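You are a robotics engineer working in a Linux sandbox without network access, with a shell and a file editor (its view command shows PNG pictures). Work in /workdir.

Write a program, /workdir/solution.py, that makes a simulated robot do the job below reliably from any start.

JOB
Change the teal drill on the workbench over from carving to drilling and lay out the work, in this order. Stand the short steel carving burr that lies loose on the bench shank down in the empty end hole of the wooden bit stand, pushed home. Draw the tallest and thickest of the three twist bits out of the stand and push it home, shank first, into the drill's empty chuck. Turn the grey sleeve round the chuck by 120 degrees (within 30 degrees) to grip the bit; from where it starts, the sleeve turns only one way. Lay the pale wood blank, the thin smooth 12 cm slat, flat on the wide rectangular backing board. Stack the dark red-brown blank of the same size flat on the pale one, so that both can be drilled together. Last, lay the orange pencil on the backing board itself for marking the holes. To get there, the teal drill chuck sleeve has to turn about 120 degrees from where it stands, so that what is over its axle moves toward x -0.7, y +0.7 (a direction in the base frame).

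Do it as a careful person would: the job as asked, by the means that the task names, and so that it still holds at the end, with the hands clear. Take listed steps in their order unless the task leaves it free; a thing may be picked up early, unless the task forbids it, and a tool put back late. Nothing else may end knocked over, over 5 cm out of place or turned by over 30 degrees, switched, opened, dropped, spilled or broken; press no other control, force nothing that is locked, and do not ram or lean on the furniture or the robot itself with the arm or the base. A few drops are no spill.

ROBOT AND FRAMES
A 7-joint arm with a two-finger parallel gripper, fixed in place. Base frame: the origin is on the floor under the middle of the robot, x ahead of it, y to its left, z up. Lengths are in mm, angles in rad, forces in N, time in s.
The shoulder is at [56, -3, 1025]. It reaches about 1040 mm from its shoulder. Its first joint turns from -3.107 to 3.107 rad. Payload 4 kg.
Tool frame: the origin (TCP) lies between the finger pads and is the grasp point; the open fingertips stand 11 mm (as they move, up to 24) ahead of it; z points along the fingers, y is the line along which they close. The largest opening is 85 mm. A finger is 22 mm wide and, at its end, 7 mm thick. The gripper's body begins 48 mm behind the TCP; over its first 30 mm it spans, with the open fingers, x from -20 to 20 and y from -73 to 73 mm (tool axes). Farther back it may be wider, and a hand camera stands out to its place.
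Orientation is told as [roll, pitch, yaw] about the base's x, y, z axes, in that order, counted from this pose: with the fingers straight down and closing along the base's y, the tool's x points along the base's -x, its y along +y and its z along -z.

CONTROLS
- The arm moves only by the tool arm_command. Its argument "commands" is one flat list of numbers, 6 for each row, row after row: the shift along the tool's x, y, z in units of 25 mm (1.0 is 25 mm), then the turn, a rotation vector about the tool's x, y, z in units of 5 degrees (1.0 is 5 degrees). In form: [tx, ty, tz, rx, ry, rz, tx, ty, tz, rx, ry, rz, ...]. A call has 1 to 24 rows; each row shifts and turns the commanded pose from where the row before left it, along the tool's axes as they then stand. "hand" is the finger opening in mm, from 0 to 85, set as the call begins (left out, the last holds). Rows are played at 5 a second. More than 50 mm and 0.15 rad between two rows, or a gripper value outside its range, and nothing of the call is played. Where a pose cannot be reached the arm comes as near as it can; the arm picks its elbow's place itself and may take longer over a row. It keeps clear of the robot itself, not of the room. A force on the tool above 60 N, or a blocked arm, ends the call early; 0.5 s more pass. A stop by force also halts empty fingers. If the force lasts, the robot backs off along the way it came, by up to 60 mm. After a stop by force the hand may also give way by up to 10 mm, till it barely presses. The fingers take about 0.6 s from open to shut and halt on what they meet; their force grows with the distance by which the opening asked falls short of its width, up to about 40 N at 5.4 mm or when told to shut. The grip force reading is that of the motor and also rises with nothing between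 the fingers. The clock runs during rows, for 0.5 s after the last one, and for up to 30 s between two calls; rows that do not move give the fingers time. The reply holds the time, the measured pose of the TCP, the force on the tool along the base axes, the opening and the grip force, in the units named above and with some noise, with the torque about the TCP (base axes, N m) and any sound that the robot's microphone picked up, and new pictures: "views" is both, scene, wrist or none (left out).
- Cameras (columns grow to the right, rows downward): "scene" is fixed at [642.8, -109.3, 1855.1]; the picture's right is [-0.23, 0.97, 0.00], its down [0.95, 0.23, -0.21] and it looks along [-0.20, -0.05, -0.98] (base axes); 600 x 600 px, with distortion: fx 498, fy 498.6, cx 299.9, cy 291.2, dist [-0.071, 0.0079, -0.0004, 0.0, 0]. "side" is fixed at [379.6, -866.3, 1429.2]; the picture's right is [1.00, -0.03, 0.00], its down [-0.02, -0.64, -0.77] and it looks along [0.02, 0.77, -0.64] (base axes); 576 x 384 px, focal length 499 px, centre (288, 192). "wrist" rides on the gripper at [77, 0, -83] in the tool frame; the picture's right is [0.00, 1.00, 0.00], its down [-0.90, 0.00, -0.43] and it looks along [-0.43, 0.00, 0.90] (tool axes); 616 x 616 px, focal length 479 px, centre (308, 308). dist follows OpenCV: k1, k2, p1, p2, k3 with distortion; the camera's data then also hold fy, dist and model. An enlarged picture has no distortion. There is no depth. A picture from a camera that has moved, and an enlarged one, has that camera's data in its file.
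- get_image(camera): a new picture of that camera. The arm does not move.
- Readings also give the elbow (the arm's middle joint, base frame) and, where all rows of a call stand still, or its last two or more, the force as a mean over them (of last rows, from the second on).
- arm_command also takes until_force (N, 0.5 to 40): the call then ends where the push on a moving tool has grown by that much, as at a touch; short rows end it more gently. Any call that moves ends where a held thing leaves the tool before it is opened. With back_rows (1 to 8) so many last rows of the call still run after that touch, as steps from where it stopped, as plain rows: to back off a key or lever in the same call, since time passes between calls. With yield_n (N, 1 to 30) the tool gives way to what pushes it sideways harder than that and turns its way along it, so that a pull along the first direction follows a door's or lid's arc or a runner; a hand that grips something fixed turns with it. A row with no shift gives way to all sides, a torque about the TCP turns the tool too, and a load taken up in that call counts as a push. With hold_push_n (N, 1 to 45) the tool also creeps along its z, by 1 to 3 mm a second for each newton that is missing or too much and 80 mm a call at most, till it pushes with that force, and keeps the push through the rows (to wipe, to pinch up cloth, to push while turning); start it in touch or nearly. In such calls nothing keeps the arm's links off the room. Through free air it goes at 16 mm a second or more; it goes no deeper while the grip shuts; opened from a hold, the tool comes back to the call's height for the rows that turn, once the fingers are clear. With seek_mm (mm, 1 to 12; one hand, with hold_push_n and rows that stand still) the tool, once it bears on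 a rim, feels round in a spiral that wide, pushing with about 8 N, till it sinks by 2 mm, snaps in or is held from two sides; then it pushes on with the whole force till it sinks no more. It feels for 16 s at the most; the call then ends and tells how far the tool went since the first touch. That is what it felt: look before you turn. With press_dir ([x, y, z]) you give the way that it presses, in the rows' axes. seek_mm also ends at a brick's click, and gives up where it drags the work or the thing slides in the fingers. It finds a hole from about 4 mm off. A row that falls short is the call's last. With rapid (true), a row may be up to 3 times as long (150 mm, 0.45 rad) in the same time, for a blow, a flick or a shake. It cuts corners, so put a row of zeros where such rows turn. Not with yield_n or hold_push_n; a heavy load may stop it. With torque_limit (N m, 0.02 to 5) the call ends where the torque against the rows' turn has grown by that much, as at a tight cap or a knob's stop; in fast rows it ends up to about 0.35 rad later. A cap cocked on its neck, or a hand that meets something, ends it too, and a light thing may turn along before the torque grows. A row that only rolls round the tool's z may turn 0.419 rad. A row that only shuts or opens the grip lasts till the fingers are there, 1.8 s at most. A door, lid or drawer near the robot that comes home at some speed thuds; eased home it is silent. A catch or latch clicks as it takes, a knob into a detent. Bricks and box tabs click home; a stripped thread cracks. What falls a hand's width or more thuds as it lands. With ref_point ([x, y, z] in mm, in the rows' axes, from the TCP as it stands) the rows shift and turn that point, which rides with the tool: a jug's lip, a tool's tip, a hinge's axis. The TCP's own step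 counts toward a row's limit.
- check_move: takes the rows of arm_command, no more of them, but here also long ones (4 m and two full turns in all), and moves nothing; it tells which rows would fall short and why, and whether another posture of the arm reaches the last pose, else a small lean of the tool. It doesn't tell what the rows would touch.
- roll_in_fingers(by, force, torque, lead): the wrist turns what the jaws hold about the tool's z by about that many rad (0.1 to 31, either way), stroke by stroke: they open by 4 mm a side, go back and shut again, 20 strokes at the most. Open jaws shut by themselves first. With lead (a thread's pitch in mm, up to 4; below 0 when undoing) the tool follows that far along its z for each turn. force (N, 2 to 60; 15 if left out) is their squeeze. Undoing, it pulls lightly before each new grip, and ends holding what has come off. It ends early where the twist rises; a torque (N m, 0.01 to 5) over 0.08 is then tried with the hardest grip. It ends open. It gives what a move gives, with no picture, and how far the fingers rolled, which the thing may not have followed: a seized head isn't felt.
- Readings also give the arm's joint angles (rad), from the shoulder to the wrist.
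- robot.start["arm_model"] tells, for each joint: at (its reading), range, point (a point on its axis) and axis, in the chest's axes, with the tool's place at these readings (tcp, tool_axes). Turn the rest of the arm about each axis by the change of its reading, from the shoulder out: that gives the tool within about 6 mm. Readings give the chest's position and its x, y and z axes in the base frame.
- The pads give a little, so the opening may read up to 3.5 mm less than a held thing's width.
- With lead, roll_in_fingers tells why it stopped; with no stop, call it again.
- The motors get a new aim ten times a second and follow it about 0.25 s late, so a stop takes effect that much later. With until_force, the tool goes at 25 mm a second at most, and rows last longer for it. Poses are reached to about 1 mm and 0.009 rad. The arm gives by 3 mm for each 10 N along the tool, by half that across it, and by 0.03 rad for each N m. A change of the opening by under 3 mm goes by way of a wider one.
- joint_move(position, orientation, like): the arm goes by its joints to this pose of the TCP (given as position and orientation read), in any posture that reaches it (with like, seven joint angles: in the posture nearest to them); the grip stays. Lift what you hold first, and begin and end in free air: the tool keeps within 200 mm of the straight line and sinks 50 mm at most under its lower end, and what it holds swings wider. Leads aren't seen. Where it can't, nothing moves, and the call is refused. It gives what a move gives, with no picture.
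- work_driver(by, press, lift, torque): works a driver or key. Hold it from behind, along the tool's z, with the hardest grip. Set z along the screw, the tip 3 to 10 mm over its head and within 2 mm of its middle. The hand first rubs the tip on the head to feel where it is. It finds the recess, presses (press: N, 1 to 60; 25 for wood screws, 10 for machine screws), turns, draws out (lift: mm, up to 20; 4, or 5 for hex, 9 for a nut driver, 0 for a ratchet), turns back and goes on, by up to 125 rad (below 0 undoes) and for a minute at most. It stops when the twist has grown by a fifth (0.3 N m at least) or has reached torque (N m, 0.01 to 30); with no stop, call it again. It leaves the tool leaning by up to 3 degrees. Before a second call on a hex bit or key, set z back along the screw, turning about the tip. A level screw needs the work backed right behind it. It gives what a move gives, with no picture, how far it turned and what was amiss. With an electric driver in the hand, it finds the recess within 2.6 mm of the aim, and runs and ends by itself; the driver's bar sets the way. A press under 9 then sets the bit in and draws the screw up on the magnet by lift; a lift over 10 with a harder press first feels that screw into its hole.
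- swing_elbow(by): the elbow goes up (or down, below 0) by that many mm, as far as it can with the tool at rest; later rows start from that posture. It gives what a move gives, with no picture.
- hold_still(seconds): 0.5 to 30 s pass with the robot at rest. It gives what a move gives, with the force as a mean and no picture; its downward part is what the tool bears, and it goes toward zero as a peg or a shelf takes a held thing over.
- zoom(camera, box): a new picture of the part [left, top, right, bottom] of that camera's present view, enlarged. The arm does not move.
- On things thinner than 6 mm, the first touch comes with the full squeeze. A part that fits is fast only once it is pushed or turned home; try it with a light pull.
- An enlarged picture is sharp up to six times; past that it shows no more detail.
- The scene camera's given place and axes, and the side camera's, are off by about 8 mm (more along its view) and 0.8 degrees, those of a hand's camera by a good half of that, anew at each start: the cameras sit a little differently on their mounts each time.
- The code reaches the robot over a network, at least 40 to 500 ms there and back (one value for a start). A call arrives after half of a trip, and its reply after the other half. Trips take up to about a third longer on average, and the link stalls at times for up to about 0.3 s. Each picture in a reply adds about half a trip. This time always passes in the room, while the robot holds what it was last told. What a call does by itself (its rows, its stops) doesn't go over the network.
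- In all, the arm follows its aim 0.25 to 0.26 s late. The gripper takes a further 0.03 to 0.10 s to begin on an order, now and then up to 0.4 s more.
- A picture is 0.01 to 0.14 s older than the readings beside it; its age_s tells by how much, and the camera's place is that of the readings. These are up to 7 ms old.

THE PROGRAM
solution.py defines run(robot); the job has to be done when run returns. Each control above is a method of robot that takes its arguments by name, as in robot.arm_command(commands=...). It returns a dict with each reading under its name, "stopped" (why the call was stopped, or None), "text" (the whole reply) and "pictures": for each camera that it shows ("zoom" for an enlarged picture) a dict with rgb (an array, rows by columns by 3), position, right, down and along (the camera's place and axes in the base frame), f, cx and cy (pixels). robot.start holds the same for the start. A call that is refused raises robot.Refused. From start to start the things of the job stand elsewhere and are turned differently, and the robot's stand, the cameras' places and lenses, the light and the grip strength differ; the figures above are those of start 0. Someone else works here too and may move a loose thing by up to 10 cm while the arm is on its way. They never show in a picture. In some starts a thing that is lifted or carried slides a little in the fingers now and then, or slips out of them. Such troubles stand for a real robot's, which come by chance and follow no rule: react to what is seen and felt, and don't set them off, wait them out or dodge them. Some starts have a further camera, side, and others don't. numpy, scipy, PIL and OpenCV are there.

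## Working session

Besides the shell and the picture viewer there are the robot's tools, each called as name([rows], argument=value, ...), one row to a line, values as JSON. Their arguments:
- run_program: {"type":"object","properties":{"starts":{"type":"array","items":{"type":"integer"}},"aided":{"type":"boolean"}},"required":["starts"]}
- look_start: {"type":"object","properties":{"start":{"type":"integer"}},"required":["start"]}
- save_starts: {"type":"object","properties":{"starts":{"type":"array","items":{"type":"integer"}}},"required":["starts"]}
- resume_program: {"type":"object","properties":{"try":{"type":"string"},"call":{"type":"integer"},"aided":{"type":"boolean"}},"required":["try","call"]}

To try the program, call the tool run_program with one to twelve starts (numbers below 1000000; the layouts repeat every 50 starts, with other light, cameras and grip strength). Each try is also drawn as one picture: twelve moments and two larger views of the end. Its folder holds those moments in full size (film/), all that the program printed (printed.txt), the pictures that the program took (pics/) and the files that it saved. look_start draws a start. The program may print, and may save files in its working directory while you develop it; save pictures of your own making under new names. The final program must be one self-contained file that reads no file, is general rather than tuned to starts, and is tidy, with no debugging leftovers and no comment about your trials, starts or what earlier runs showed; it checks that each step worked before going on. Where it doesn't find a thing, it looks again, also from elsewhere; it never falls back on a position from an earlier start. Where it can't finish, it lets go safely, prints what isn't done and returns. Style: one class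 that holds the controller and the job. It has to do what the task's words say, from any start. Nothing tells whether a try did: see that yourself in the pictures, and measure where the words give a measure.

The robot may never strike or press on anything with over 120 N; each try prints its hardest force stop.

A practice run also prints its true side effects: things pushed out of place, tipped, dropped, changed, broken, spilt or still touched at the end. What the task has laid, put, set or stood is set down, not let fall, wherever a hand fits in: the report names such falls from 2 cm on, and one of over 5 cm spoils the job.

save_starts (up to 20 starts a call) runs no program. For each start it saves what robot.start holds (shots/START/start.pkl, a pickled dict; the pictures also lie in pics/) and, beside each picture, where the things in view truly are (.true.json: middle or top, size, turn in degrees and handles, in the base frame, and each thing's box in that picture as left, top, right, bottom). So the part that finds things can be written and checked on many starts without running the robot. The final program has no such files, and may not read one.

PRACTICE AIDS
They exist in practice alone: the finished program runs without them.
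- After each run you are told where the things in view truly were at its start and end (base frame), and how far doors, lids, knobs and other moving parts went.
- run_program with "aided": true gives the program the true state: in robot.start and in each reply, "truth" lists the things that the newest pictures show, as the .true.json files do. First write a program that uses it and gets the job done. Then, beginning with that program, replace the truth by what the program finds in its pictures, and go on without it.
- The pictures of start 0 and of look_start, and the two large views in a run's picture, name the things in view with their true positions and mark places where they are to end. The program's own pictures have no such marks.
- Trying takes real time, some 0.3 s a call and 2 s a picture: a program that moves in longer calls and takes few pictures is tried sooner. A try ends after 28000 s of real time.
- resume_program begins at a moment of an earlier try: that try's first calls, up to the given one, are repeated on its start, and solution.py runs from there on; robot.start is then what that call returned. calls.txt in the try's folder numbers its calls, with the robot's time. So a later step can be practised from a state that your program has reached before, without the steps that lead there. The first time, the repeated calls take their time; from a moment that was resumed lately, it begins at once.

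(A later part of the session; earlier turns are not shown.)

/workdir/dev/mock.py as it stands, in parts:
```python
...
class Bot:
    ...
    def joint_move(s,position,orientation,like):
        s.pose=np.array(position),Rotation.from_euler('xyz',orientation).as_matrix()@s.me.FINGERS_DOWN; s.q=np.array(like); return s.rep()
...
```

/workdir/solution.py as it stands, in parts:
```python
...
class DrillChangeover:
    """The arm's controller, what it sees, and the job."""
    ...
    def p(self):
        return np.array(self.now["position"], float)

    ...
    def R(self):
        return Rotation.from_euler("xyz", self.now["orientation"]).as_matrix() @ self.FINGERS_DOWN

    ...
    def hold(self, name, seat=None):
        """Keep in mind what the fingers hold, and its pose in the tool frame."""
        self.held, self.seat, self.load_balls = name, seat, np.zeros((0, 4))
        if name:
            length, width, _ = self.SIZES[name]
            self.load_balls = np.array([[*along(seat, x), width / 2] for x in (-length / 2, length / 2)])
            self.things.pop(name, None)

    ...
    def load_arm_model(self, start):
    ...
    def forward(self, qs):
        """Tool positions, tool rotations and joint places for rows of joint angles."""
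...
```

run_program(starts=[0,3,4,6], aided=true)

```text
start 0: the program ran to its end; ended at 725 s after 342 calls; force stops 0; side effects: none; picture: runs/010_start0/film.png
truly, at the start (base frame, mm): carving burr middle [279.0, -292.0, 803.0], turned 73.0 degrees; fourth stand hole top [402.0, -277.0, 808.0], turned -45.0 degrees; thick drill bit middle [421.0, -257.0, 857.0], turned -135.0 degrees; teal drill chuck mouth top [394.0, -460.0, 835.0], turned 134.0 degrees; teal drill chuck sleeve middle [385.0, -469.0, 835.0], turned to 0.0 degrees (shut 0.0, open 240.0); pale wood blank middle [407.0, -71.0, 809.0], turned 92.0 degrees; backing board top [714.0, -148.0, 822.0], turned -45.0 degrees; dark wood blank middle [728.0, 101.0, 809.0], turned 105.0 degrees; orange pencil middle [605.0, -49.0, 803.0], turned -16.0 degrees
truly, at the end (base frame, mm): carving burr middle [403.0, -277.0, 834.0], turned 29.0 degrees; fourth stand hole top [402.0, -277.0, 808.0], turned -45.0 degrees; thick drill bit middle [430.0, -425.0, 832.0], turned 61.0 degrees; teal drill chuck mouth top [394.0, -460.0, 835.0], turned 133.0 degrees; teal drill chuck sleeve middle [385.0, -469.0, 835.0], turned to 118.9 degrees (shut 0.0, open 240.0); pale wood blank middle [642.0, -220.0, 831.0], turned 45.0 degrees; backing board top [714.0, -148.0, 822.0], turned -45.0 degrees; dark wood blank middle [644.0, -218.0, 849.0], turned -134.0 degrees; orange pencil middle [750.0, -112.0, 825.0], turned 45.0 degrees; backing board middle [714.0, -148.0, 811.0], turned -135.0 degrees; wood paring middle [866.0, -145.0, 802.0], turned 55.0 degrees; sanding block middle [969.0, -134.0, 815.0], turned -135.0 degrees; thin drill bit middle [461.0, -218.0, 847.0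], turned -135.0 degrees; medium drill bit middle [441.0, -238.0, 852.0], turned -135.0 degrees; open polish tin middle [937.0, -315.0, 814.0], turned -45.0 degrees; wood paring middle [622.0, -396.0, 802.0], turned -15.0 degrees
truly, parts that move: teal drill chuck sleeve turns from 0 (shut) to 240 (open) degrees: 0 at the start, 0 to 118.9 on the way, 118.9 at the end; teal drill chuck turns from 0 (shut) to 360 (open) degrees: 0 at the start, -0.1 to 0 on the way, -0.1 at the end; middle bench drawer slides from 0 (shut) to 360 (open) mm: 0 at the start, 0 to 0 on the way, 0 at the end; teal drill direction switch slides from 0 (shut) to 6 (open) mm: -0 at the start, -0 to -0 on the way, -0 at the end; teal drill trigger slides from 0 (shut) to 9 (open) mm: -0 at the start, -0 to -0 on the way, -0 at the end; teal drill lock button slides from 0 (shut) to 4 (open) mm: -0 at the start, -0 to -0 on the way, -0 at the end; right bench drawer slides from 0 (shut) to 360 (open) mm: 0 at the start, 0 to 0 on the way, 0 at the end; left bench drawer slides from 0 (shut) to 360 (open) mm: 0 at the start, 0 to 0 on the way, 0 at the end
lay_pale: the pale blank slipped out of the fingers
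stack_dark: the dark blank is no longer where it was
The job is done.
calls 343 cpu 86

start 3: the program ran to its end; ended at 572 s after 289 calls; force stops 0; side effects: none; picture: runs/010_start3/film.png
truly, at the start (base frame, mm): carving burr middle [40.0, -454.0, 803.0], turned 28.0 degrees; fourth stand hole top [138.0, -530.0, 808.0], turned -90.0 degrees; thick drill bit middle [166.0, -530.0, 857.0], turned 180.0 degrees; teal drill chuck mouth top [4.0, -654.0, 835.0], turned 89.0 degrees; teal drill chuck sleeve middle [-9.0, -654.0, 835.0], turned to 0.0 degrees (shut 0.0, open 240.0); pale wood blank middle [275.0, -422.0, 809.0], turned 49.0 degrees; backing board top [450.0, -660.0, 822.0], turned -90.0 degrees; dark wood blank middle [422.0, -454.0, 809.0], turned 151.0 degrees; orange pencil middle [531.0, -473.0, 803.0], turned 96.0 degrees; medium drill bit middle [194.0, -530.0, 852.0], turned 180.0 degrees; thin drill bit middle [222.0, -530.0, 847.0], turned 180.0 degrees; wooden bit stand middle [180.0, -530.0, 817.0], turned 180.0 degrees; teal drill chuck middle [1.0, -654.0, 835.0], turned to 0.0 degrees (shut 0.0, open 360.0)
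truly, at the end (base frame, mm): carving burr middle [138.0, -530.0, 834.0], turned -16.0 degrees; fourth stand hole top [138.0, -530.0, 808.0], turned -90.0 degrees; thick drill bit middle [53.0, -655.0, 832.0], turned 81.0 degrees; teal drill chuck mouth top [3.0, -654.0, 835.0], turned 89.0 degrees; teal drill chuck sleeve middle [-9.0, -654.0, 835.0], turned to 117.9 degrees (shut 0.0, open 240.0); pale wood blank middle [350.0, -659.0, 831.0], turned -180.0 degrees; backing board top [450.0, -660.0, 822.0], turned -90.0 degrees; dark wood blank middle [350.0, -659.0, 849.0], turned -180.0 degrees; orange pencil middle [473.0, -660.0, 825.0], turned 140.0 degrees; backing board middle [450.0, -660.0, 811.0], turned 180.0 degrees; wood paring middle [560.0, -765.0, 802.0], turned 10.0 degrees; sanding block middle [640.0, -830.0, 815.0], turned 180.0 degrees; wood paring middle [210.0, -770.0, 802.0], turned -60.0 degrees; wooden bit stand middle [180.0, -530.0, 817.0], turned 180.0 degrees; open polish tin middle [490.0, -935.0, 814.0], turned -90.0 degrees; paint brush middle [320.0, -930.0, 808.0], turned 180.0 degrees
truly, parts that move: teal drill chuck sleeve turns from 0 (shut) to 240 (open) degrees: 0 at the start, 0 to 117.9 on the way, 117.9 at the end; teal drill chuck turns from 0 (shut) to 360 (open) degrees: 0 at the start, -0.1 to 0 on the way, -0.1 at the end; teal drill direction switch slides from 0 (shut) to 6 (open) mm: -0 at the start, -0 to -0 on the way, -0 at the end; teal drill trigger slides from 0 (shut) to 9 (open) mm: -0 at the start, -0 to -0 on the way, -0 at the end; teal drill lock button slides from 0 (shut) to 4 (open) mm: -0 at the start, -0 to -0 on the way, -0 at the end; vice screw bar turns from -2700 (shut) to 1350 (open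) degrees: 0 at the start, 0 to 0 on the way, 0 at the end
The job is done.
calls 290 cpu 79

start 4: the program ran to its end; ended at 298 s after 283 calls; force stops 0; side effects: bit is still touched; picture: runs/010_start4/film.png
truly, at the start (base frame, mm): carving burr middle [660.0, 404.0, 803.0], turned -152.0 degrees; fourth stand hole top [562.0, 480.0, 808.0], turned 90.0 degrees; thick drill bit middle [534.0, 480.0, 857.0], turned 0.0 degrees; teal drill chuck mouth top [696.0, 604.0, 835.0], turned -91.0 degrees; teal drill chuck sleeve middle [709.0, 604.0, 835.0], turned to 0.0 degrees (shut 0.0, open 240.0); pale wood blank middle [311.0, 436.0, 809.0], turned -37.0 degrees; backing board top [250.0, 610.0, 822.0], turned 90.0 degrees; dark wood blank middle [87.0, 448.0, 809.0], turned 86.0 degrees; orange pencil middle [19.0, 585.0, 803.0], turned -73.0 degrees; thin drill bit middle [478.0, 480.0, 847.0], turned 0.0 degrees; backing board middle [250.0, 610.0, 811.0], turned 0.0 degrees; medium drill bit middle [506.0, 480.0, 852.0], turned 0.0 degrees
truly, at the end (base frame, mm): carving burr middle [563.0, 481.0, 834.0], turned 105.0 degrees; fourth stand hole top [562.0, 480.0, 808.0], turned 90.0 degrees; thick drill bit middle [533.0, 481.0, 1013.0], turned 0.0 degrees; teal drill chuck mouth top [696.0, 604.0, 835.0], turned -91.0 degrees; teal drill chuck sleeve middle [709.0, 604.0, 835.0], turned to 0.0 degrees (shut 0.0, open 240.0); pale wood blank middle [311.0, 436.0, 809.0], turned -37.0 degrees; backing board top [250.0, 610.0, 822.0], turned 90.0 degrees; dark wood blank middle [87.0, 448.0, 809.0], turned 86.0 degrees; orange pencil middle [19.0, 585.0, 803.0], turned -73.0 degrees; medium drill bit middle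 [506.0, 480.0, 852.0], turned 0.0 degrees; wooden bit stand middle [520.0, 480.0, 817.0], turned 0.0 degrees; teal drill chuck middle [699.0, 604.0, 835.0], turned to 0.0 degrees (shut 0.0, open 360.0); wood paring middle [490.0, 720.0, 802.0], turned 120.0 degrees; backing board middle [250.0, 610.0, 811.0], turned 0.0 degrees; teal drill middle [847.0, 680.0, 827.0], turned -180.0 degrees
truly, parts that move: teal drill chuck sleeve turns from 0 (shut) to 240 (open) degrees: 0 at the start, 0 to 0 on the way, 0 at the end; teal drill chuck turns from 0 (shut) to 360 (open) degrees: 0 at the start, 0 to 0 on the way, 0 at the end; middle bench drawer slides from 0 (shut) to 360 (open) mm: 0 at the start, 0 to 0 on the way, 0 at the end; teal drill direction switch slides from 0 (shut) to 6 (open) mm: -0 at the start, -0 to -0 on the way, -0 at the end; teal drill trigger slides from 0 (shut) to 9 (open) mm: -0 at the start, -0 to -0 on the way, -0 at the end; teal drill lock button slides from 0 (shut) to 4 (open) mm: -0 at the start, -0 to -0 on the way, -0 at the end
chuck_bit: the arm finds no way there
chuck_bit: the arm finds no way there
chuck_bit: the arm finds no way there
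chuck_bit: the arm finds no way there
chuck_bit: the arm finds no way there
chuck_bit: the arm finds no way there
rise: the arm finds no way there
rise: the arm finds no way there
rise: the arm finds no way there
rise: the arm finds no way there
rise: the arm finds no way there
rise: the arm finds no way there
Not done: push the thick bit into the chuck; turn the sleeve; lay the pale blank on the board; stack the dark blank on the pale one; lay the pencil on the board
calls 140 cpu 52

start 6: the program ran to its end; ended at 661 s after 303 calls; force stops 0; side effects: none; picture: runs/010_start6/film.png
truly, at the start (base frame, mm): carving burr middle [90.0, -354.0, 803.0], turned 28.0 degrees; fourth stand hole top [188.0, -430.0, 808.0], turned -90.0 degrees; thick drill bit middle [216.0, -430.0, 857.0], turned 180.0 degrees; teal drill chuck mouth top [54.0, -554.0, 835.0], turned 89.0 degrees; teal drill chuck sleeve middle [41.0, -554.0, 835.0], turned to 0.0 degrees (shut 0.0, open 240.0); pale wood blank middle [324.0, -264.0, 809.0], turned -73.0 degrees; backing board top [500.0, -560.0, 822.0], turned -90.0 degrees; dark wood blank middle [465.0, -303.0, 809.0], turned 97.0 degrees; orange pencil middle [795.0, -408.0, 803.0], turned -63.0 degrees; medium drill bit middle [244.0, -430.0, 852.0], turned -180.0 degrees; thin drill bit middle [272.0, -430.0, 847.0], turned 180.0 degrees; wooden bit stand middle [230.0, -430.0, 817.0], turned 180.0 degrees
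truly, at the end (base frame, mm): carving burr middle [189.0, -430.0, 834.0], turned 13.0 degrees; fourth stand hole top [188.0, -430.0, 808.0], turned -90.0 degrees; thick drill bit middle [103.0, -556.0, 832.0], turned 64.0 degrees; teal drill chuck mouth top [54.0, -555.0, 835.0], turned 88.0 degrees; teal drill chuck sleeve middle [41.0, -555.0, 835.0], turned to 119.5 degrees (shut 0.0, open 240.0); pale wood blank middle [400.0, -541.0, 831.0], turned -180.0 degrees; backing board top [500.0, -560.0, 822.0], turned -90.0 degrees; dark wood blank middle [398.0, -541.0, 849.0], turned 0.0 degrees; orange pencil middle [568.0, -560.0, 825.0], turned 0.0 degrees; backing board middle [500.0, -560.0, 811.0], turned -180.0 degrees; wood paring middle [610.0, -665.0, 802.0], turned 10.0 degrees; sanding block middle [690.0, -730.0, 815.0], turned 180.0 degrees; thin drill bit middle [272.0, -430.0, 847.0], turned 180.0 degrees; medium drill bit middle [244.0, -430.0, 852.0], turned 180.0 degrees; open polish tin middle [540.0, -835.0, 814.0], turned -90.0 degrees; wood paring middle [260.0, -670.0, 802.0], turned -60.0 degrees
truly, parts that move: teal drill chuck sleeve turns from 0 (shut) to 240 (open) degrees: 0 at the start, 0 to 119.5 on the way, 119.5 at the end; teal drill chuck turns from 0 (shut) to 360 (open) degrees: 0 at the start, -0.1 to 0 on the way, -0.1 at the end; middle bench drawer slides from 0 (shut) to 360 (open) mm: 0 at the start, 0 to 0 on the way, 0 at the end; teal drill direction switch slides from 0 (shut) to 6 (open) mm: -0 at the start, -0 to -0 on the way, -0 at the end; teal drill trigger slides from 0 (shut) to 9 (open) mm: -0 at the start, -0 to -0 on the way, -0 at the end; teal drill lock button slides from 0 (shut) to 4 (open) mm: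 -0 at the start, -0 to -0 on the way, -0 at the end; vice jaw slides from -30 (shut) to 15 (open) mm: 0 at the start, 0 to 0 on the way, 0 at the end; vice screw bar turns from -2700 (shut) to 1350 (open) degrees: 0 at the start, 0 to 0 on the way, 0 at the end
The job is done.
calls 304 cpu 79
```

```bash
cd /workdir/runs && grep -v '^   #' 010_start0/diag.txt | cut -c1-200
```

```text
STEP stand_burr 0
find stand
  search stand scene [(1.05, [437.0, -253.0]), (0.37, [420.0, -74.0]), (0.25, [853.0, -405.0]), (0.23, [732.0, 87.0])] 1s
  search stand wrist [(1.08, [425.0, -244.0]), (0.17, [588.0, -256.0]), (0.15, [404.0, -112.0])] 0s
  fit stand 1 (5, 4, 1, 0, 0, 3) 0.58 moved [0.9 0.6 1.4] [ 0.   0.  -0.5]
FOUND stand [ 425.7 -242.7  835.4] [-1.   7.5  1.4] (#4)
find drill
  search drill scene [(1.0, [345.0, -507.0]), (0.75, [909.0, -505.0]), (0.59, [859.0, -529.0]), (0.52, [824.0, 326.0])] 27s
  search drill wrist [(0.7, [343.0, -502.0]), (0.38, [319.0, -549.0]), (0.37, [419.0, -435.0]), (0.31, [501.0, -442.0])] 3s
  fit drill 1 (5, 4, 1, 0, 0, 3) 0.54 moved [ 0.1 -0.4 -0.1] [0.  0.  3.5]
FOUND drill [ 343.1 -501.9  834.9] [-9.8  6.5 -0.1] (#8)
find burr
  search burr scene [(0.84, [285.0, -298.0]), (0.8, [727.0, 428.0]), (0.58, [85.0, -707.0]), (0.5, [775.0, 479.0])] 2s
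  search burr wrist [(1.07, [276.0, -289.0]), (0.4, [164.0, -401.0]), (0.3, [413.0, -219.0]), (0.23, [382.0, -294.0])] 0s
  fit burr 1 (5, 2, 0.5, 0, 0, 4) 0.54 moved [ 2.4 -1.2  0.9] [ 0.   0.  -1.9]
  fit burr 1 (5, 2, 0.5, 0, 0, 4) 0.46 moved [11.6  0.7  0.9] [ 0.   0.  -1.9]
FOUND burr [ 274.8 -286.3  803.9] [ 7.  -1.   0.9] (#13)
find stand
  search stand wrist [(1.02, [426.0, -245.0]), (0.3, [405.0, -81.0])] 0s
  fit stand 1 (5, 4, 1, 0, 0, 3) 0.62 moved [-2.2 -0.8  1.1] [0. 0. 0.]
FOUND stand [ 424.7 -244.8  836.5] [-3.2  6.7  2.5] (#18)
CAL [-0.4  6.3  7.4  0.1  0.8  0.7] 801.1
  fit stand 5 (4, 4, 2, 0, 0, 2) 0.60 moved [ 2.8 -6.3 -2.1] [ 0.  0. -0.]
  fit stand 4 (1, 1, 1, 0, 0, 1) 0.58 moved [-0.1 -0.2 -0.3] [ 0.  0. -0.]
MEASURED stand [-0.5  0.2  0.1] (#41)
  fit stand 1 (1, 1, 0, 0, 0, 0.5) 0.63 moved [0.1 0.6 0. ] [ 0.  0. -0.]
  stub 27.5
  stub 72.5
  stub 63.5
  stub 52.0
find burr
  search burr wrist [(0.84, [280.0, -291.0]), (0.22, [232.0, -408.0]), (0.21, [382.0, -300.0]), (0.21, [302.0, -347.0])] 0s
  fit burr 1 (5, 2, 0.5, 0, 0, 4) 0.58 moved [-7.2  2.2 -0.5] [ 0.   0.  -0.7]
  fit burr 1 (5, 2, 0.5, 0, 0, 4) 0.14 moved [6.9 1.3 0. ] [0.  0.  0.4]
FOUND burr [ 278.2 -293.   803.4] [-0.2  1.2  0.4] (#53)
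  fit burr 1 (2, 2, 0.3, 0, 0, 2) 0.59 moved [-0.4 -0.8 -0. ] [0.  0.  0.7]
WATCH burr [-0.6  0.5  0.4] (#60)
  fit burr 1 (2, 2, 0.3, 0, 0, 2) 0.58 moved [-1.   0.1 -0.3] [ 0.   0.  -0.3]
WATCH burr [-1.6  0.6  0. ] (#63)
  fit burr 1 (0.7, 0.5, 0.7, 0, 0.7, 0.5) 0.54 moved [ 2.3  0.1 -1.5] [0.  1.  0.1]
  fit burr 1 (5, 0.5, 5, 0, 7, 0.5) 0.56 moved [4.4 0.  0.6] [0.  0.3 0.3]
LOAD burr was [-3.1 -0.4 -0.1] (#75) 
INSERTED False calls 14 sunk 10.6
STEP chuck_bit 0
find drill
  search drill wrist [(0.74, [352.0, -504.0]), (0.61, [271.0, -569.0]), (0.41, [320.0, -554.0]), (0.39, [420.0, -442.0])] 3s
  fit drill 1 (5, 4, 1, 0, 0, 3) 0.57 moved [10.  -5.4 -0.5] [ 0.   0.  -0.8]
FOUND drill [ 354.  -498.6  834.3] [ 0.2  0.5 -0.7] (#94)
CAL [-0.5  6.2  7.4  0.1  1.   0.5] 801.3
  fit drill 5 (4, 4, 2, 0, 0, 2) 0.56 moved [ 0.  -0.5  1.7] [0.  0.  0.3]
  fit drill 4 (1, 1, 1, 0, 0, 1) 0.60 moved [-0.  -0.   0.1] [ 0.  0. -0.]
MEASURED drill [0.2 0.2 1.1] (#118)
  stub 0.0
  stub 0.0
  stub 0.5
  stub 0.0
  stub 1.0
  fit stand 1 (1, 1, 0, 0, 0, 0.5) 0.57 moved [0.1 0.3 0. ] [0.  0.  0.1]
  stub 28.0
  stub 73.0
  stub 63.5
  stub 52.5
  fit shank 1 (0.7, 0.5, 0.7, 0, 0.7, 0.5) 0.76 moved [-1.2  0.1  0. ] [-0.  -0.8  0.1]
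  fit shank 1 (5, 0.5, 5, 0, 7, 0.5) 0.78 moved [-2.1  0.  -1.3] [-0.  -0.5  0.1]
LOAD bit was [ 0.   0.2 -0.6] (#140) 
INSERTED True calls 15 sunk 33.9
find drill
  search drill wrist [(0.75, [356.0, -498.0]), (0.35, [279.0, -562.0]), (0.32, [419.0, -442.0]), (0.26, [258.0, -608.0])] 3s
  fit drill 1 (5, 4, 1, 0, 0, 3) 0.60 moved [ 1.1 -0.5 -0.3] [0.  0.  0.4]
FOUND drill [ 355.5 -498.6  835.8] [ 1.3 -0.   0.8] (#156)
CAL [-0.4  6.2  7.3  0.   0.9  0.7] 801.3
  fit drill 5 (4, 4, 2, 0, 0, 2) 0.58 moved [-0.4  0.2  0.5] [ 0.   0.  -0.2]
  fit drill 4 (1, 1, 1, 0, 0, 1) 0.62 moved [-0.5  0.1  0. ] [ 0.  0. -0.]
MEASURED drill [0.3 0.1 1.3] (#180)
  stub 59.0
  stub 59.5
  stub 59.5
  stub 63.0
  stub 55.5
STEP turn_sleeve 0
STEP lay_pale 0
find board
  search board scene [(0.94, [717.0, -153.0]), (0.45, [-14.0, -484.0]), (0.43, [29.0, -529.0]), (0.35, [575.0, -518.0])] 2s
  search board wrist [(0.73, [714.0, -147.0]), (0.36, [758.0, -112.0]), (0.25, [622.0, -248.0]), (0.25, [821.0, -62.0])] 0s
  fit board 1 (5, 4, 1, 0, 0, 3) 0.77 moved [-0.5 -1.  -0.6] [ 0.   0.  -0.8]
FOUND board [ 714.1 -148.   822.7] [ 0.1 -0.  11.7] yaw 0.0 tilt 0 (#210)
find pencil
  search pencil scene [(1.14, [603.0, -48.0]), (0.35, [689.0, -278.0]), (0.34, [92.0, -553.0]), (0.34, [841.0, -126.0])] 6s
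  search pencil wrist [(0.62, [603.0, -50.0]), (0.56, [743.0, -31.0]), (0.56, [593.0, -181.0]), (0.5, [677.0, -98.0])] 1s
  fit pencil 1 (5, 2, 0.5, 0, 0, 4) 0.56 moved [-1.1 -1.7  0. ] [0.  0.  0.2]
  fit pencil 1 (5, 2, 0.5, 0, 0, 4) 0.94 moved [ 1.2  1.6 -0.1] [ 0.   0.  -0.1]
FOUND pencil [604.1 -48.4 804.7] [-1.   0.3  1.7] yaw 0.0 tilt 0 (#215)
find dark blank
  search dark blank scene [(1.21, [728.0, 97.0]), (0.24, [430.0, -255.0]), (0.21, [413.0, -74.0])] 1s
  search dark blank wrist [(1.09, [729.0, 103.0])] 0s
  fit dark blank 1 (5, 4, 1, 0, 0, 3) 0.80 moved [-0.9  2.2 -1. ] [0.  0.  1.4]
FOUND dark blank [727.2 101.3 818.3] [0.5 0.7 0.3] yaw -0.5 tilt 0 (#219)
find pale blank
  search pale blank scene [(1.19, [413.0, -74.0]), (0.34, [769.0, -38.0]), (0.29, [609.0, -265.0]), (0.29, [835.0, -104.0])] 2s
  search pale blank wrist [(0.81, [409.0, -69.0]), (0.23, [321.0, 39.0]), (0.18, [516.0, -85.0]), (0.18, [517.0, -152.0])] 0s
  fit pale blank 1 (5, 4, 1, 0, 0, 3) 0.85 moved [-1.3  1.6 -0.9] [0.  0.  1.7]
FOUND pale blank [407.1 -70.6 818.4] [ 0.4 -0.1  0.4] yaw -0.1 tilt 0 (#223)
  fit pale blank 1 (2, 2, 0.3, 0, 0, 2) 0.70 moved [ 0.5 -0.2 -0.4] [ 0.  0. -0.]
WATCH pale blank [ 0.9 -0.3 -0. ] yaw -0.1 tilt 0 (#227)
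  fit pale blank 1 (2, 2, 0.3, 0, 0, 2) 0.68 moved [ 1.   0.2 -0.1] [ 0.  0. -0.]
WATCH pale blank [ 2.  -0.1 -0.1] yaw -0.1 tilt 0 (#229)
SETBACK lay_pale the pale blank slipped out of the fingers
STEP lay_pale 1
find board
  search board wrist [(0.69, [711.0, -148.0]), (0.29, [759.0, -118.0]), (0.26, [808.0, -47.0]), (0.25, [617.0, -246.0])] 0s
  fit board 1 (5, 4, 1, 0, 0, 3) 0.77 moved [-0.3  0.  -0.4] [ 0.  0. -0.]
FOUND board [ 713.9 -148.2  822.3] [-0.2 -0.  11.3] yaw 0.0 tilt 0 (#240)
find pale blank
  search pale blank wrist [(0.93, [531.0, -130.0]), (0.31, [599.0, -255.0]), (0.26, [586.0, -362.0]), (0.23, [758.0, -161.0])] 0s
  fit pale blank 1 (5, 4, 1, 0, 0, 3) 0.85 moved [-0.8  3.2 -0.7] [ 0.   0.  -1.1]
FOUND pale blank [ 527.5 -129.9  818.6] [-0.1  0.5  0.6] yaw -0.3 tilt 0 (#244)
  fit pale blank 1 (2, 2, 0.3, 0, 0, 2) 0.80 moved [ 0.1  0.2 -0.4] [ 0.   0.  -0.1]
WATCH pale blank [0.  0.7 0.2] yaw -0.4 tilt 0 (#248)
  fit pale blank 1 (2, 2, 0.3, 0, 0, 2) 0.77 moved [ 0.5  0.1 -0.3] [0.  0.  0.1]
WATCH pale blank [ 0.5  0.9 -0. ] yaw -0.4 tilt 0 (#250)
  fit pale blank 1 (0.7, 0.5, 0.7, 0, 0.7, 0.5) 0.72 moved [-0.4  0.6 -1.4] [-0.  -0.4 -0.1]
  fit pale blank 1 (5, 0.5, 5, 0, 7, 6) 0.73 moved [-0.3  0.5 -1.4] [ 0.  -0.2 -0.1]
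LOAD pale blank was [ 1.  -0.6  0.4] yaw -0.0 tilt 0 (#258) 
find pale blank
  search pale blank wrist [(0.53, [639.0, -220.0]), (0.3, [760.0, -104.0]), (0.25, [587.0, -361.0]), (0.23, [593.0, -198.0])] 0s
  fit pale blank 1 (5, 4, 1, 0, 0, 3) 0.81 moved [-0.6  0.3 -1. ] [ 0.  0. -0.]
FOUND pale blank [ 642.2 -219.   839.3] [ 0.8  0.5 -0.7] yaw -0.0 tilt 0 (#267)
STEP stack_dark 0
find dark blank
  search dark blank wrist [(1.15, [730.0, 101.0])] 0s
  fit dark blank 1 (5, 4, 1, 0, 0, 3) 0.82 moved [-0.3 -0.2 -0.7] [0.  0.  0.1]
FOUND dark blank [727.5 101.  817.5] [ 0.1  0.5 -0.5] yaw -0.4 tilt 0 (#271)
  fit dark blank 1 (2, 2, 0.3, 0, 0, 2) 0.01 moved [-1.3  0.2 -0. ] [0.  0.  1.2]
SETBACK stack_dark the dark blank is no longer where it was
STEP stack_dark 1
find dark blank
  search dark blank wrist [(1.1, [797.0, 104.0])] 0s
  fit dark blank 1 (5, 4, 1, 0, 0, 3) 0.01 moved [ 2.1 -0.9  0. ] [ 0.   0.  -3.1]
  fit dark blank 1 (5, 4, 1, 0, 0, 3) 0.80 moved [-0.6 -2.4 -0.8] [0.  0.  1.4]
FOUND dark blank [799.2 103.6 818.5] [-0.2  0.8  0.5] yaw -0.5 tilt 0 (#280)
find pale blank
  search pale blank wrist [(0.49, [640.0, -223.0]), (0.27, [740.0, -122.0]), (0.24, [595.0, -196.0]), (0.23, [587.0, -361.0])] 0s
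  fit pale blank 1 (5, 4, 1, 0, 0, 3) 0.83 moved [-0.1  0.  -0.6] [0. 0. 0.]
FOUND pale blank [ 642.2 -219.1  838.7] [ 0.8  0.5 -1.3] yaw -0.0 tilt 0 (#284)
find dark blank
  search dark blank wrist [(1.11, [802.0, 103.0])] 0s
  fit dark blank 1 (5, 4, 1, 0, 0, 3) 0.80 moved [ 0.1 -0.2 -0.8] [0.  0.  0.2]
FOUND dark blank [799.4 103.8 817.7] [-0.   0.6 -0.3] yaw -0.3 tilt 0 (#288)
  fit dark blank 1 (2, 2, 0.3, 0, 0, 2) 0.84 moved [ 0.3  0.1 -0.2] [ 0.   0.  -0.1]
WATCH dark blank [ 0.3  0.7 -0.5] yaw -0.4 tilt 0 (#292)
  fit dark blank 1 (2, 2, 0.3, 0, 0, 2) 0.86 moved [-0.5  0.1 -0.2] [0. 0. 0.]
WATCH dark blank [-0.2  0.7 -0.7] yaw -0.4 tilt 0 (#294)
  fit dark blank 1 (0.7, 0.5, 0.7, 0, 0.7, 0.5) 0.84 moved [-1.1  0.1 -1.4] [ 0.  -0.2  0.8]
  fit dark blank 1 (5, 0.5, 5, 0, 7, 6) 0.88 moved [-1.8  0.1 -2.5] [ 0.  -0.7  1.1]
LOAD dark blank was [1.5 0.1 0.2] yaw -1.2 tilt 0 (#304) 
find dark blank
  search dark blank wrist [(0.69, [647.0, -213.0])] 0s
  fit dark blank 1 (5, 4, 1, 0, 0, 3) 0.83 moved [-1.5 -0.3 -0.3] [0.  0.  0.8]
FOUND dark blank [ 643.7 -218.5  856.4] [ 0.6  0.1 -1.6] yaw -0.4 tilt 0 (#312)
STEP lay_pencil 0
find pencil
  search pencil wrist [(0.92, [602.0, -50.0]), (0.53, [594.0, -181.0]), (0.52, [750.0, -23.0]), (0.51, [667.0, -107.0])] 1s
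  fit pencil 1 (5, 2, 0.5, 0, 0, 4) 0.94 moved [-0.  -0.3 -0.1] [0. 0. 0.]
  fit pencil 1 (5, 2, 0.5, 0, 0, 4) 0.57 moved [ 0.2  0.2 -0. ] [0. 0. 0.]
FOUND pencil [604.  -48.6 804.5] [-1.   0.1  1.5] yaw 0.0 tilt 0 (#317)
  fit pencil 1 (2, 2, 0.3, 0, 0, 2) 0.93 moved [-0.  -0.1 -0.1] [0. 0. 0.]
WATCH pencil [-1.   0.   1.5] yaw 0.1 tilt 0 (#321)
  fit pencil 1 (2, 2, 0.3, 0, 0, 2) 0.92 moved [-0.6 -0.3 -0.1] [ 0.   0.  -0.1]
WATCH pencil [-1.6 -0.2  1.3] yaw 0.0 tilt 0 (#323)
  fit pencil 1 (0.7, 0.5, 0.7, 0, 0.7, 0.5) 0.86 moved [ 0.1  0.5 -0.1] [-0. -0.  0.]
  fit pencil 1 (5, 0.5, 5, 0, 7, 6) 0.86 moved [-2.   0.2  3.9] [0.  1.3 0.4]
LOAD pencil was [-1.5 -0.8  0.3] yaw -0.3 tilt 1 (#332) 
find pencil
  search pencil wrist [(0.88, [749.0, -110.0]), (0.34, [739.0, -232.0]), (0.34, [790.0, -81.0]), (0.34, [685.0, -279.0])] 1s
  fit pencil 1 (5, 2, 0.5, 0, 0, 4) 0.93 moved [ 0.6 -0.4 -0.1] [ 0.  0. -0.]
  fit pencil 1 (5, 2, 0.5, 0, 0, 4) 0.56 moved [-8.1  0.3  0. ] [0.  0.  0.3]
FOUND pencil [ 749.4 -112.9  825.6] [-1.  -0.2  0.6] yaw -0.3 tilt 0 (#342)
STEP rise 0
```

```bash
cd /workdir/runs && grep -n -B22 -A6 -m1 SETBACK 010_start4/diag.txt | cut -c1-260; grep -c REFUSED 010_start*/diag.txt; grep -m3 REFUSED 010_start4/diag.txt
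```

```text
192-   #130 271.2 joint  [531.1, 401.1, 993.1] F[0.0, -0.2, -0.4] T[0.04, 0.01, 0.02] w85.4/0.0  
193-   #131 274.0 joint  [541.7, 446.2, 1004.1] F[-0.5, 1.1, -0.2] T[0.01, -0.03, 0.0] w85.4/0.0  
194-   #132 275.4 joint  [526.7, 479.3, 987.2] F[0.2, 0.3, 1.0] T[-0.03, 0.01, -0.03] w85.4/0.1  
195-   #133 277.9 arm_c {'until_force': 7.0} [527.9, 479.5, 941.2] F[-0.3, 0.0, -0.2] T[-0.01, -0.02, -0.04] w85.4/0.1  
196-   #134 279.6 arm_c {'hand': 24.0} [527.7, 478.5, 941.2] F[0.12, 0.18, -0.01] T[0.01, -0.02, -0.02] w23.6/0.0  
197-   #135 281.8 arm_c {'until_force': 7.0} [526.2, 479.4, 902.5] F[-0.3, 0.0, -1.0] T[-0.02, -0.04, 0.03] w23.6/0.1  
198-   #136 282.7 arm_c  [526.4, 480.1, 901.3] F[0.2, 0.2, -0.3] T[-0.02, 0.0, 0.03] w23.6/0.0  
199-   #137 284.3 arm_c {'hand': 0.0} [526.3, 480.1, 901.3] F[0.12, -0.13, 0.09] T[-0.02, -0.01, 0.01] w6.1/22.2  
200-   #138 286.5 arm_c  [526.5, 479.3, 947.4] F[0.1, -0.1, 0.8] T[-0.02, -0.05, 0.04] w6.1/22.7  
201-   #139 288.0 arm_c  [526.0, 479.6, 1057.7] F[0.2, -0.6, -0.3] T[0.01, -0.03, 0.01] w6.1/22.1  
202-REFUSED joint_move it found no way there; nothing moved
203-REFUSED joint_move it found no way there; nothing moved
204-REFUSED joint_move it found no way there; nothing moved
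205-REFUSED joint_move it found no way there; nothing moved
206-REFUSED joint_move it found no way there; nothing moved
207-REFUSED joint_move it found no way there; nothing moved
208-REFUSED joint_move it found no way there; nothing moved
209-REFUSED joint_move it found no way there; nothing moved
210-REFUSED joint_move it found no way there; nothing moved
211-REFUSED joint_move it found no way there; nothing moved
212-REFUSED joint_move it found no way there; nothing moved
213-REFUSED joint_move it found no way there; nothing moved
214:SETBACK chuck_bit the arm finds no way there
215-REFUSED joint_move it found no way there; nothing moved
216-REFUSED joint_move it found no way there; nothing moved
217-REFUSED joint_move it found no way there; nothing moved
218-REFUSED joint_move it found no way there; nothing moved
219-REFUSED joint_move it found no way there; nothing moved
220-REFUSED joint_move it found no way there; nothing moved
010_start0/diag.txt:0
010_start3/diag.txt:0
010_start4/diag.txt:144
010_start6/diag.txt:0
REFUSED joint_move it found no way there; nothing moved
REFUSED joint_move it found no way there; nothing moved
REFUSED joint_move it found no way there; nothing moved
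```

```bash
cd /workdir/dev && python3 - <<'EOF'
import pickle,numpy as np
np.set_printoptions(precision=2,suppress=True,linewidth=200)
L=pickle.load(open('../runs/010_start4/log.pkl','rb'))
for i in range(126,140):
    n,k,r=L[i]
    if 'position' in r: print(i,n,r['position'],r['orientation'],r['joint angles'],r['elbow'],np.round(k.get('like',[]),2))
print(L[139][2]['text'])
EOF
cat > t1.py <<'EOF'

def run(robot):
    s=DrillChangeover.__new__(DrillChangeover); s.robot=robot; s.now=robot.start; s.load_arm_model(robot.start); s.aim=s.hand; s.bench=801; s.hold(None); s.balked=[]
    np.set_printoptions(precision=2,suppress=True,linewidth=200)
    def tryq(tag,q):
        (p,),(R,),_=s.forward(q[None]); a=Rotation.from_matrix(R@s.FINGERS_DOWN).as_euler('xyz')
        try: s.now=robot.joint_move(position=p.tolist(),orientation=a.tolist(),like=q.tolist()); print(tag,'ok',s.q,s.p); return True
        except robot.Refused as e: print(tag,'refused',p,e)
    q0=s.q; print(q0,s.p)
    tryq('same',q0)
    for j in range(7):
        for d in (0.2,-0.2):
            q=q0.copy(); q[j]+=d
            if s.forward(q[None])[0][0,2]>1000 and tryq((j,d),q): tryq('back',q0)
EOF
cd /workdir; cat src/*.py dev/t1.py > solution.py
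```

```text
126 arm_command [540.8, 388.5, 976.9] [0.002, 0.88, -1.359] [0.271, 0.738, -0.023, 1.375, -0.965, 1.175, 1.962] [332.9, 71.6, 1336.3] []
127 arm_command [540.7, 388.6, 976.8] [0.004, 0.878, -1.36] [0.271, 0.738, -0.021, 1.375, -0.965, 1.173, 1.962] [334.1, 69.7, 1336.2] []
129 arm_command [541.5, 387.3, 986.9] [0.004, 0.878, -1.36] [0.269, 0.726, -0.019, 1.363, -0.956, 1.189, 1.941] [330.0, 71.3, 1342.7] []
130 joint_move [531.1, 401.1, 993.1] [0.311, 0.23, -0.806] [0.625, 0.586, 0.103, 1.293, -0.398, 1.033, 1.918] [252.3, 132.9, 1375.4] [ 0.62  0.59  0.09  1.3  -0.38  1.03  1.91]
131 joint_move [541.7, 446.2, 1004.1] [0.227, -0.492, -0.288] [1.045, 0.593, 0.237, 1.325, 0.281, 0.838, 1.89] [184.0, 201.8, 1373.8] [1.04 0.59 0.22 1.33 0.3  0.83 1.88]
132 joint_move [526.7, 479.3, 987.2] [0.003, -0.696, 0.08] [1.204, 0.648, 0.281, 1.388, 0.559, 0.761, 1.869] [155.7, 237.2, 1358.7] [1.2  0.65 0.27 1.38 0.57 0.76 1.86]
133 arm_command [527.9, 479.5, 941.2] [0.002, -0.696, 0.087] [1.213, 0.703, 0.3, 1.45, 0.595, 0.654, 1.792] [159.4, 257.8, 1343.8] []
134 arm_command [527.7, 478.5, 941.2] [0.004, -0.696, 0.087] [1.213, 0.702, 0.3, 1.454, 0.597, 0.653, 1.791] [159.0, 253.0, 1346.5] []
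135 arm_command [526.2, 479.4, 902.5] [0.002, -0.695, 0.087] [1.232, 0.759, 0.328, 1.494, 0.628, 0.572, 1.716] [162.7, 274.6, 1327.9] []
136 arm_command [526.4, 480.1, 901.3] [0.003, -0.696, 0.087] [1.232, 0.763, 0.328, 1.492, 0.628, 0.572, 1.714] [162.5, 273.7, 1325.7] []
137 arm_command [526.3, 480.1, 901.3] [0.002, -0.696, 0.087] [1.232, 0.763, 0.328, 1.492, 0.628, 0.572, 1.714] [162.5, 273.7, 1325.7] []
138 arm_command [526.5, 479.3, 947.4] [0.002, -0.695, 0.087] [1.22, 0.695, 0.309, 1.445, 0.579, 0.665, 1.81] [156.2, 251.5, 1345.6] []
139 arm_command [526.0, 479.6, 1057.7] [0.003, -0.695, 0.087] [1.162, 0.579, 0.218, 1.258, 0.525, 0.929, 1.986] [155.1, 209.1, 1374.1] []
time_s: 288.0
position: [526.0, 479.6, 1057.7]
orientation: [0.003, -0.695, 0.087]
contact_force: [0.2, -0.6, -0.3]
wrist_torque: [0.01, -0.03, 0.01]
width: 6.1
gripper_force: 22.1
joint angles: [1.162, 0.579, 0.218, 1.258, 0.525, 0.929, 1.986]
elbow: [155.1, 209.1, 1374.1]
joints allow a turn about the tool's z of: [5.934, -1.222]
chest position: [0.2, 0.2, 1024.6]
chest axes: [[1.0, 0.0, 0.0], [0.0, 1.0, 0.0], [0.0, 0.0, 1.0]]
```

resume_program(try="010_start4", call=139)

```text
start 4: the program ran to its end; ended at 323 s after 25 calls; force stops 0; side effects: bit is still touched; picture: runs/011_start4/film.png
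truly, at the start (base frame, mm): carving burr middle [660.0, 404.0, 803.0], turned -152.0 degrees; fourth stand hole top [562.0, 480.0, 808.0], turned 90.0 degrees; thick drill bit middle [534.0, 480.0, 857.0], turned 0.0 degrees; teal drill chuck mouth top [696.0, 604.0, 835.0], turned -91.0 degrees; teal drill chuck sleeve middle [709.0, 604.0, 835.0], turned to 0.0 degrees (shut 0.0, open 240.0); pale wood blank middle [311.0, 436.0, 809.0], turned -37.0 degrees; backing board top [250.0, 610.0, 822.0], turned 90.0 degrees; dark wood blank middle [87.0, 448.0, 809.0], turned 86.0 degrees; orange pencil middle [19.0, 585.0, 803.0], turned -73.0 degrees; thin drill bit middle [478.0, 480.0, 847.0], turned 0.0 degrees; backing board middle [250.0, 610.0, 811.0], turned 0.0 degrees; medium drill bit middle [506.0, 480.0, 852.0], turned 0.0 degrees
truly, at the end (base frame, mm): carving burr middle [563.0, 481.0, 834.0], turned 116.0 degrees; fourth stand hole top [563.0, 480.0, 808.0], turned 90.0 degrees; thick drill bit middle [533.0, 480.0, 1012.0], turned 0.0 degrees; teal drill chuck mouth top [696.0, 604.0, 835.0], turned -91.0 degrees; teal drill chuck sleeve middle [709.0, 604.0, 835.0], turned to 0.0 degrees (shut 0.0, open 240.0); pale wood blank middle [311.0, 436.0, 809.0], turned -37.0 degrees; backing board top [250.0, 610.0, 822.0], turned 90.0 degrees; dark wood blank middle [87.0, 448.0, 809.0], turned 86.0 degrees; orange pencil middle [19.0, 585.0, 803.0], turned -73.0 degrees; medium drill bit middle [507.0, 480.0, 852.0], turned 0.0 degrees; wooden bit stand middle [521.0, 480.0, 817.0], turned 0.0 degrees; teal drill chuck middle [699.0, 604.0, 835.0], turned to 0.0 degrees (shut 0.0, open 360.0); wood paring middle [490.0, 720.0, 802.0], turned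 120.0 degrees; backing board middle [250.0, 610.0, 811.0], turned 0.0 degrees; teal drill middle [847.0, 680.0, 827.0], turned -180.0 degrees
truly, parts that move: teal drill chuck sleeve turns from 0 (shut) to 240 (open) degrees: 0 at the start, 0 to 0 on the way, 0 at the end; teal drill chuck turns from 0 (shut) to 360 (open) degrees: 0 at the start, 0 to 0 on the way, 0 at the end; middle bench drawer slides from 0 (shut) to 360 (open) mm: 0 at the start, 0 to 0 on the way, 0 at the end; teal drill direction switch slides from 0 (shut) to 6 (open) mm: -0 at the start, -0 to -0 on the way, -0 at the end; teal drill trigger slides from 0 (shut) to 9 (open) mm: -0 at the start, -0 to -0 on the way, -0 at the end
[1.18 0.58 0.24 1.25 0.5  0.93 2.  ] [ 526.   479.4 1057.5]
same ok [1.16 0.58 0.21 1.25 0.53 0.94 1.98] [ 525.7  480.1 1057.3]
(0, 0.2) ok [1.38 0.59 0.24 1.25 0.51 0.93 1.99] [ 420.5  562.7 1056.5]
back ok [1.19 0.59 0.26 1.25 0.48 0.93 2.01] [ 524.4  480.4 1057. ]
(0, -0.2) ok [0.98 0.58 0.26 1.25 0.49 0.93 2.01] [ 610.8  378.2 1057. ]
back ok [1.15 0.59 0.19 1.25 0.55 0.95 1.97] [ 524.6  480.5 1056.4]
(1, -0.2) ok [1.16 0.39 0.21 1.25 0.52 0.94 1.99] [ 518.9  462.1 1178.8]
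back ok [1.15 0.58 0.18 1.25 0.55 0.94 1.97] [ 525.3  480.  1056.6]
(2, 0.2) ok [1.15 0.58 0.4  1.25 0.53 0.94 1.98] [ 595.5  400.2 1087.4]
back ok [1.2  0.59 0.28 1.25 0.48 0.93 2.02] [ 525.8  480.  1056.4]
(2, -0.2) ok [1.16 0.59 0.01 1.24 0.52 0.95 1.99] [ 441.5  547.8 1036.4]
back ok [1.15 0.58 0.2  1.25 0.53 0.94 1.99] [ 526.4  479.4 1057. ]
(3, -0.2) ok [1.15 0.59 0.19 1.05 0.55 0.95 1.98] [ 548.   534.7 1146.8]
back ok [1.16 0.58 0.2  1.25 0.54 0.94 1.97] [ 525.   479.5 1056.2]
(4, 0.2) ok [1.19 0.59 0.27 1.25 0.69 0.93 2.  ] [ 560.6  465.4 1089.1]
back ok [1.15 0.58 0.19 1.25 0.55 0.95 1.97] [ 525.8  479.5 1057.2]
(4, -0.2) ok [1.15 0.59 0.2  1.24 0.33 0.95 1.98] [ 487.3  499.8 1032. ]
back ok [1.17 0.58 0.23 1.25 0.51 0.94 2.  ] [ 525.4  479.7 1056.2]
(5, 0.2) ok [1.16 0.58 0.21 1.26 0.53 1.13 1.98] [ 506.2  422.  1045.4]
back ok [1.14 0.58 0.18 1.25 0.55 0.94 1.97] [ 525.8  480.6 1057.1]
(5, -0.2) ok [1.17 0.59 0.23 1.25 0.51 0.74 2.  ] [ 536.5  536.9 1077.5]
back ok [1.18 0.58 0.24 1.26 0.51 0.93 2.  ] [ 525.1  479.2 1056.4]
(6, 0.2) ok [1.15 0.58 0.2  1.25 0.54 0.94 2.17] [ 525.6  479.7 1056.4]
back ok [1.17 0.58 0.23 1.25 0.51 0.93 1.99] [ 525.5  479.9 1056.8]
(6, -0.2) ok [1.17 0.58 0.23 1.25 0.51 0.93 1.79] [ 525.2  480.3 1056.9]
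back ok [1.15 0.58 0.18 1.25 0.54 0.94 1.97] [ 525.5  480.  1056.3]
```

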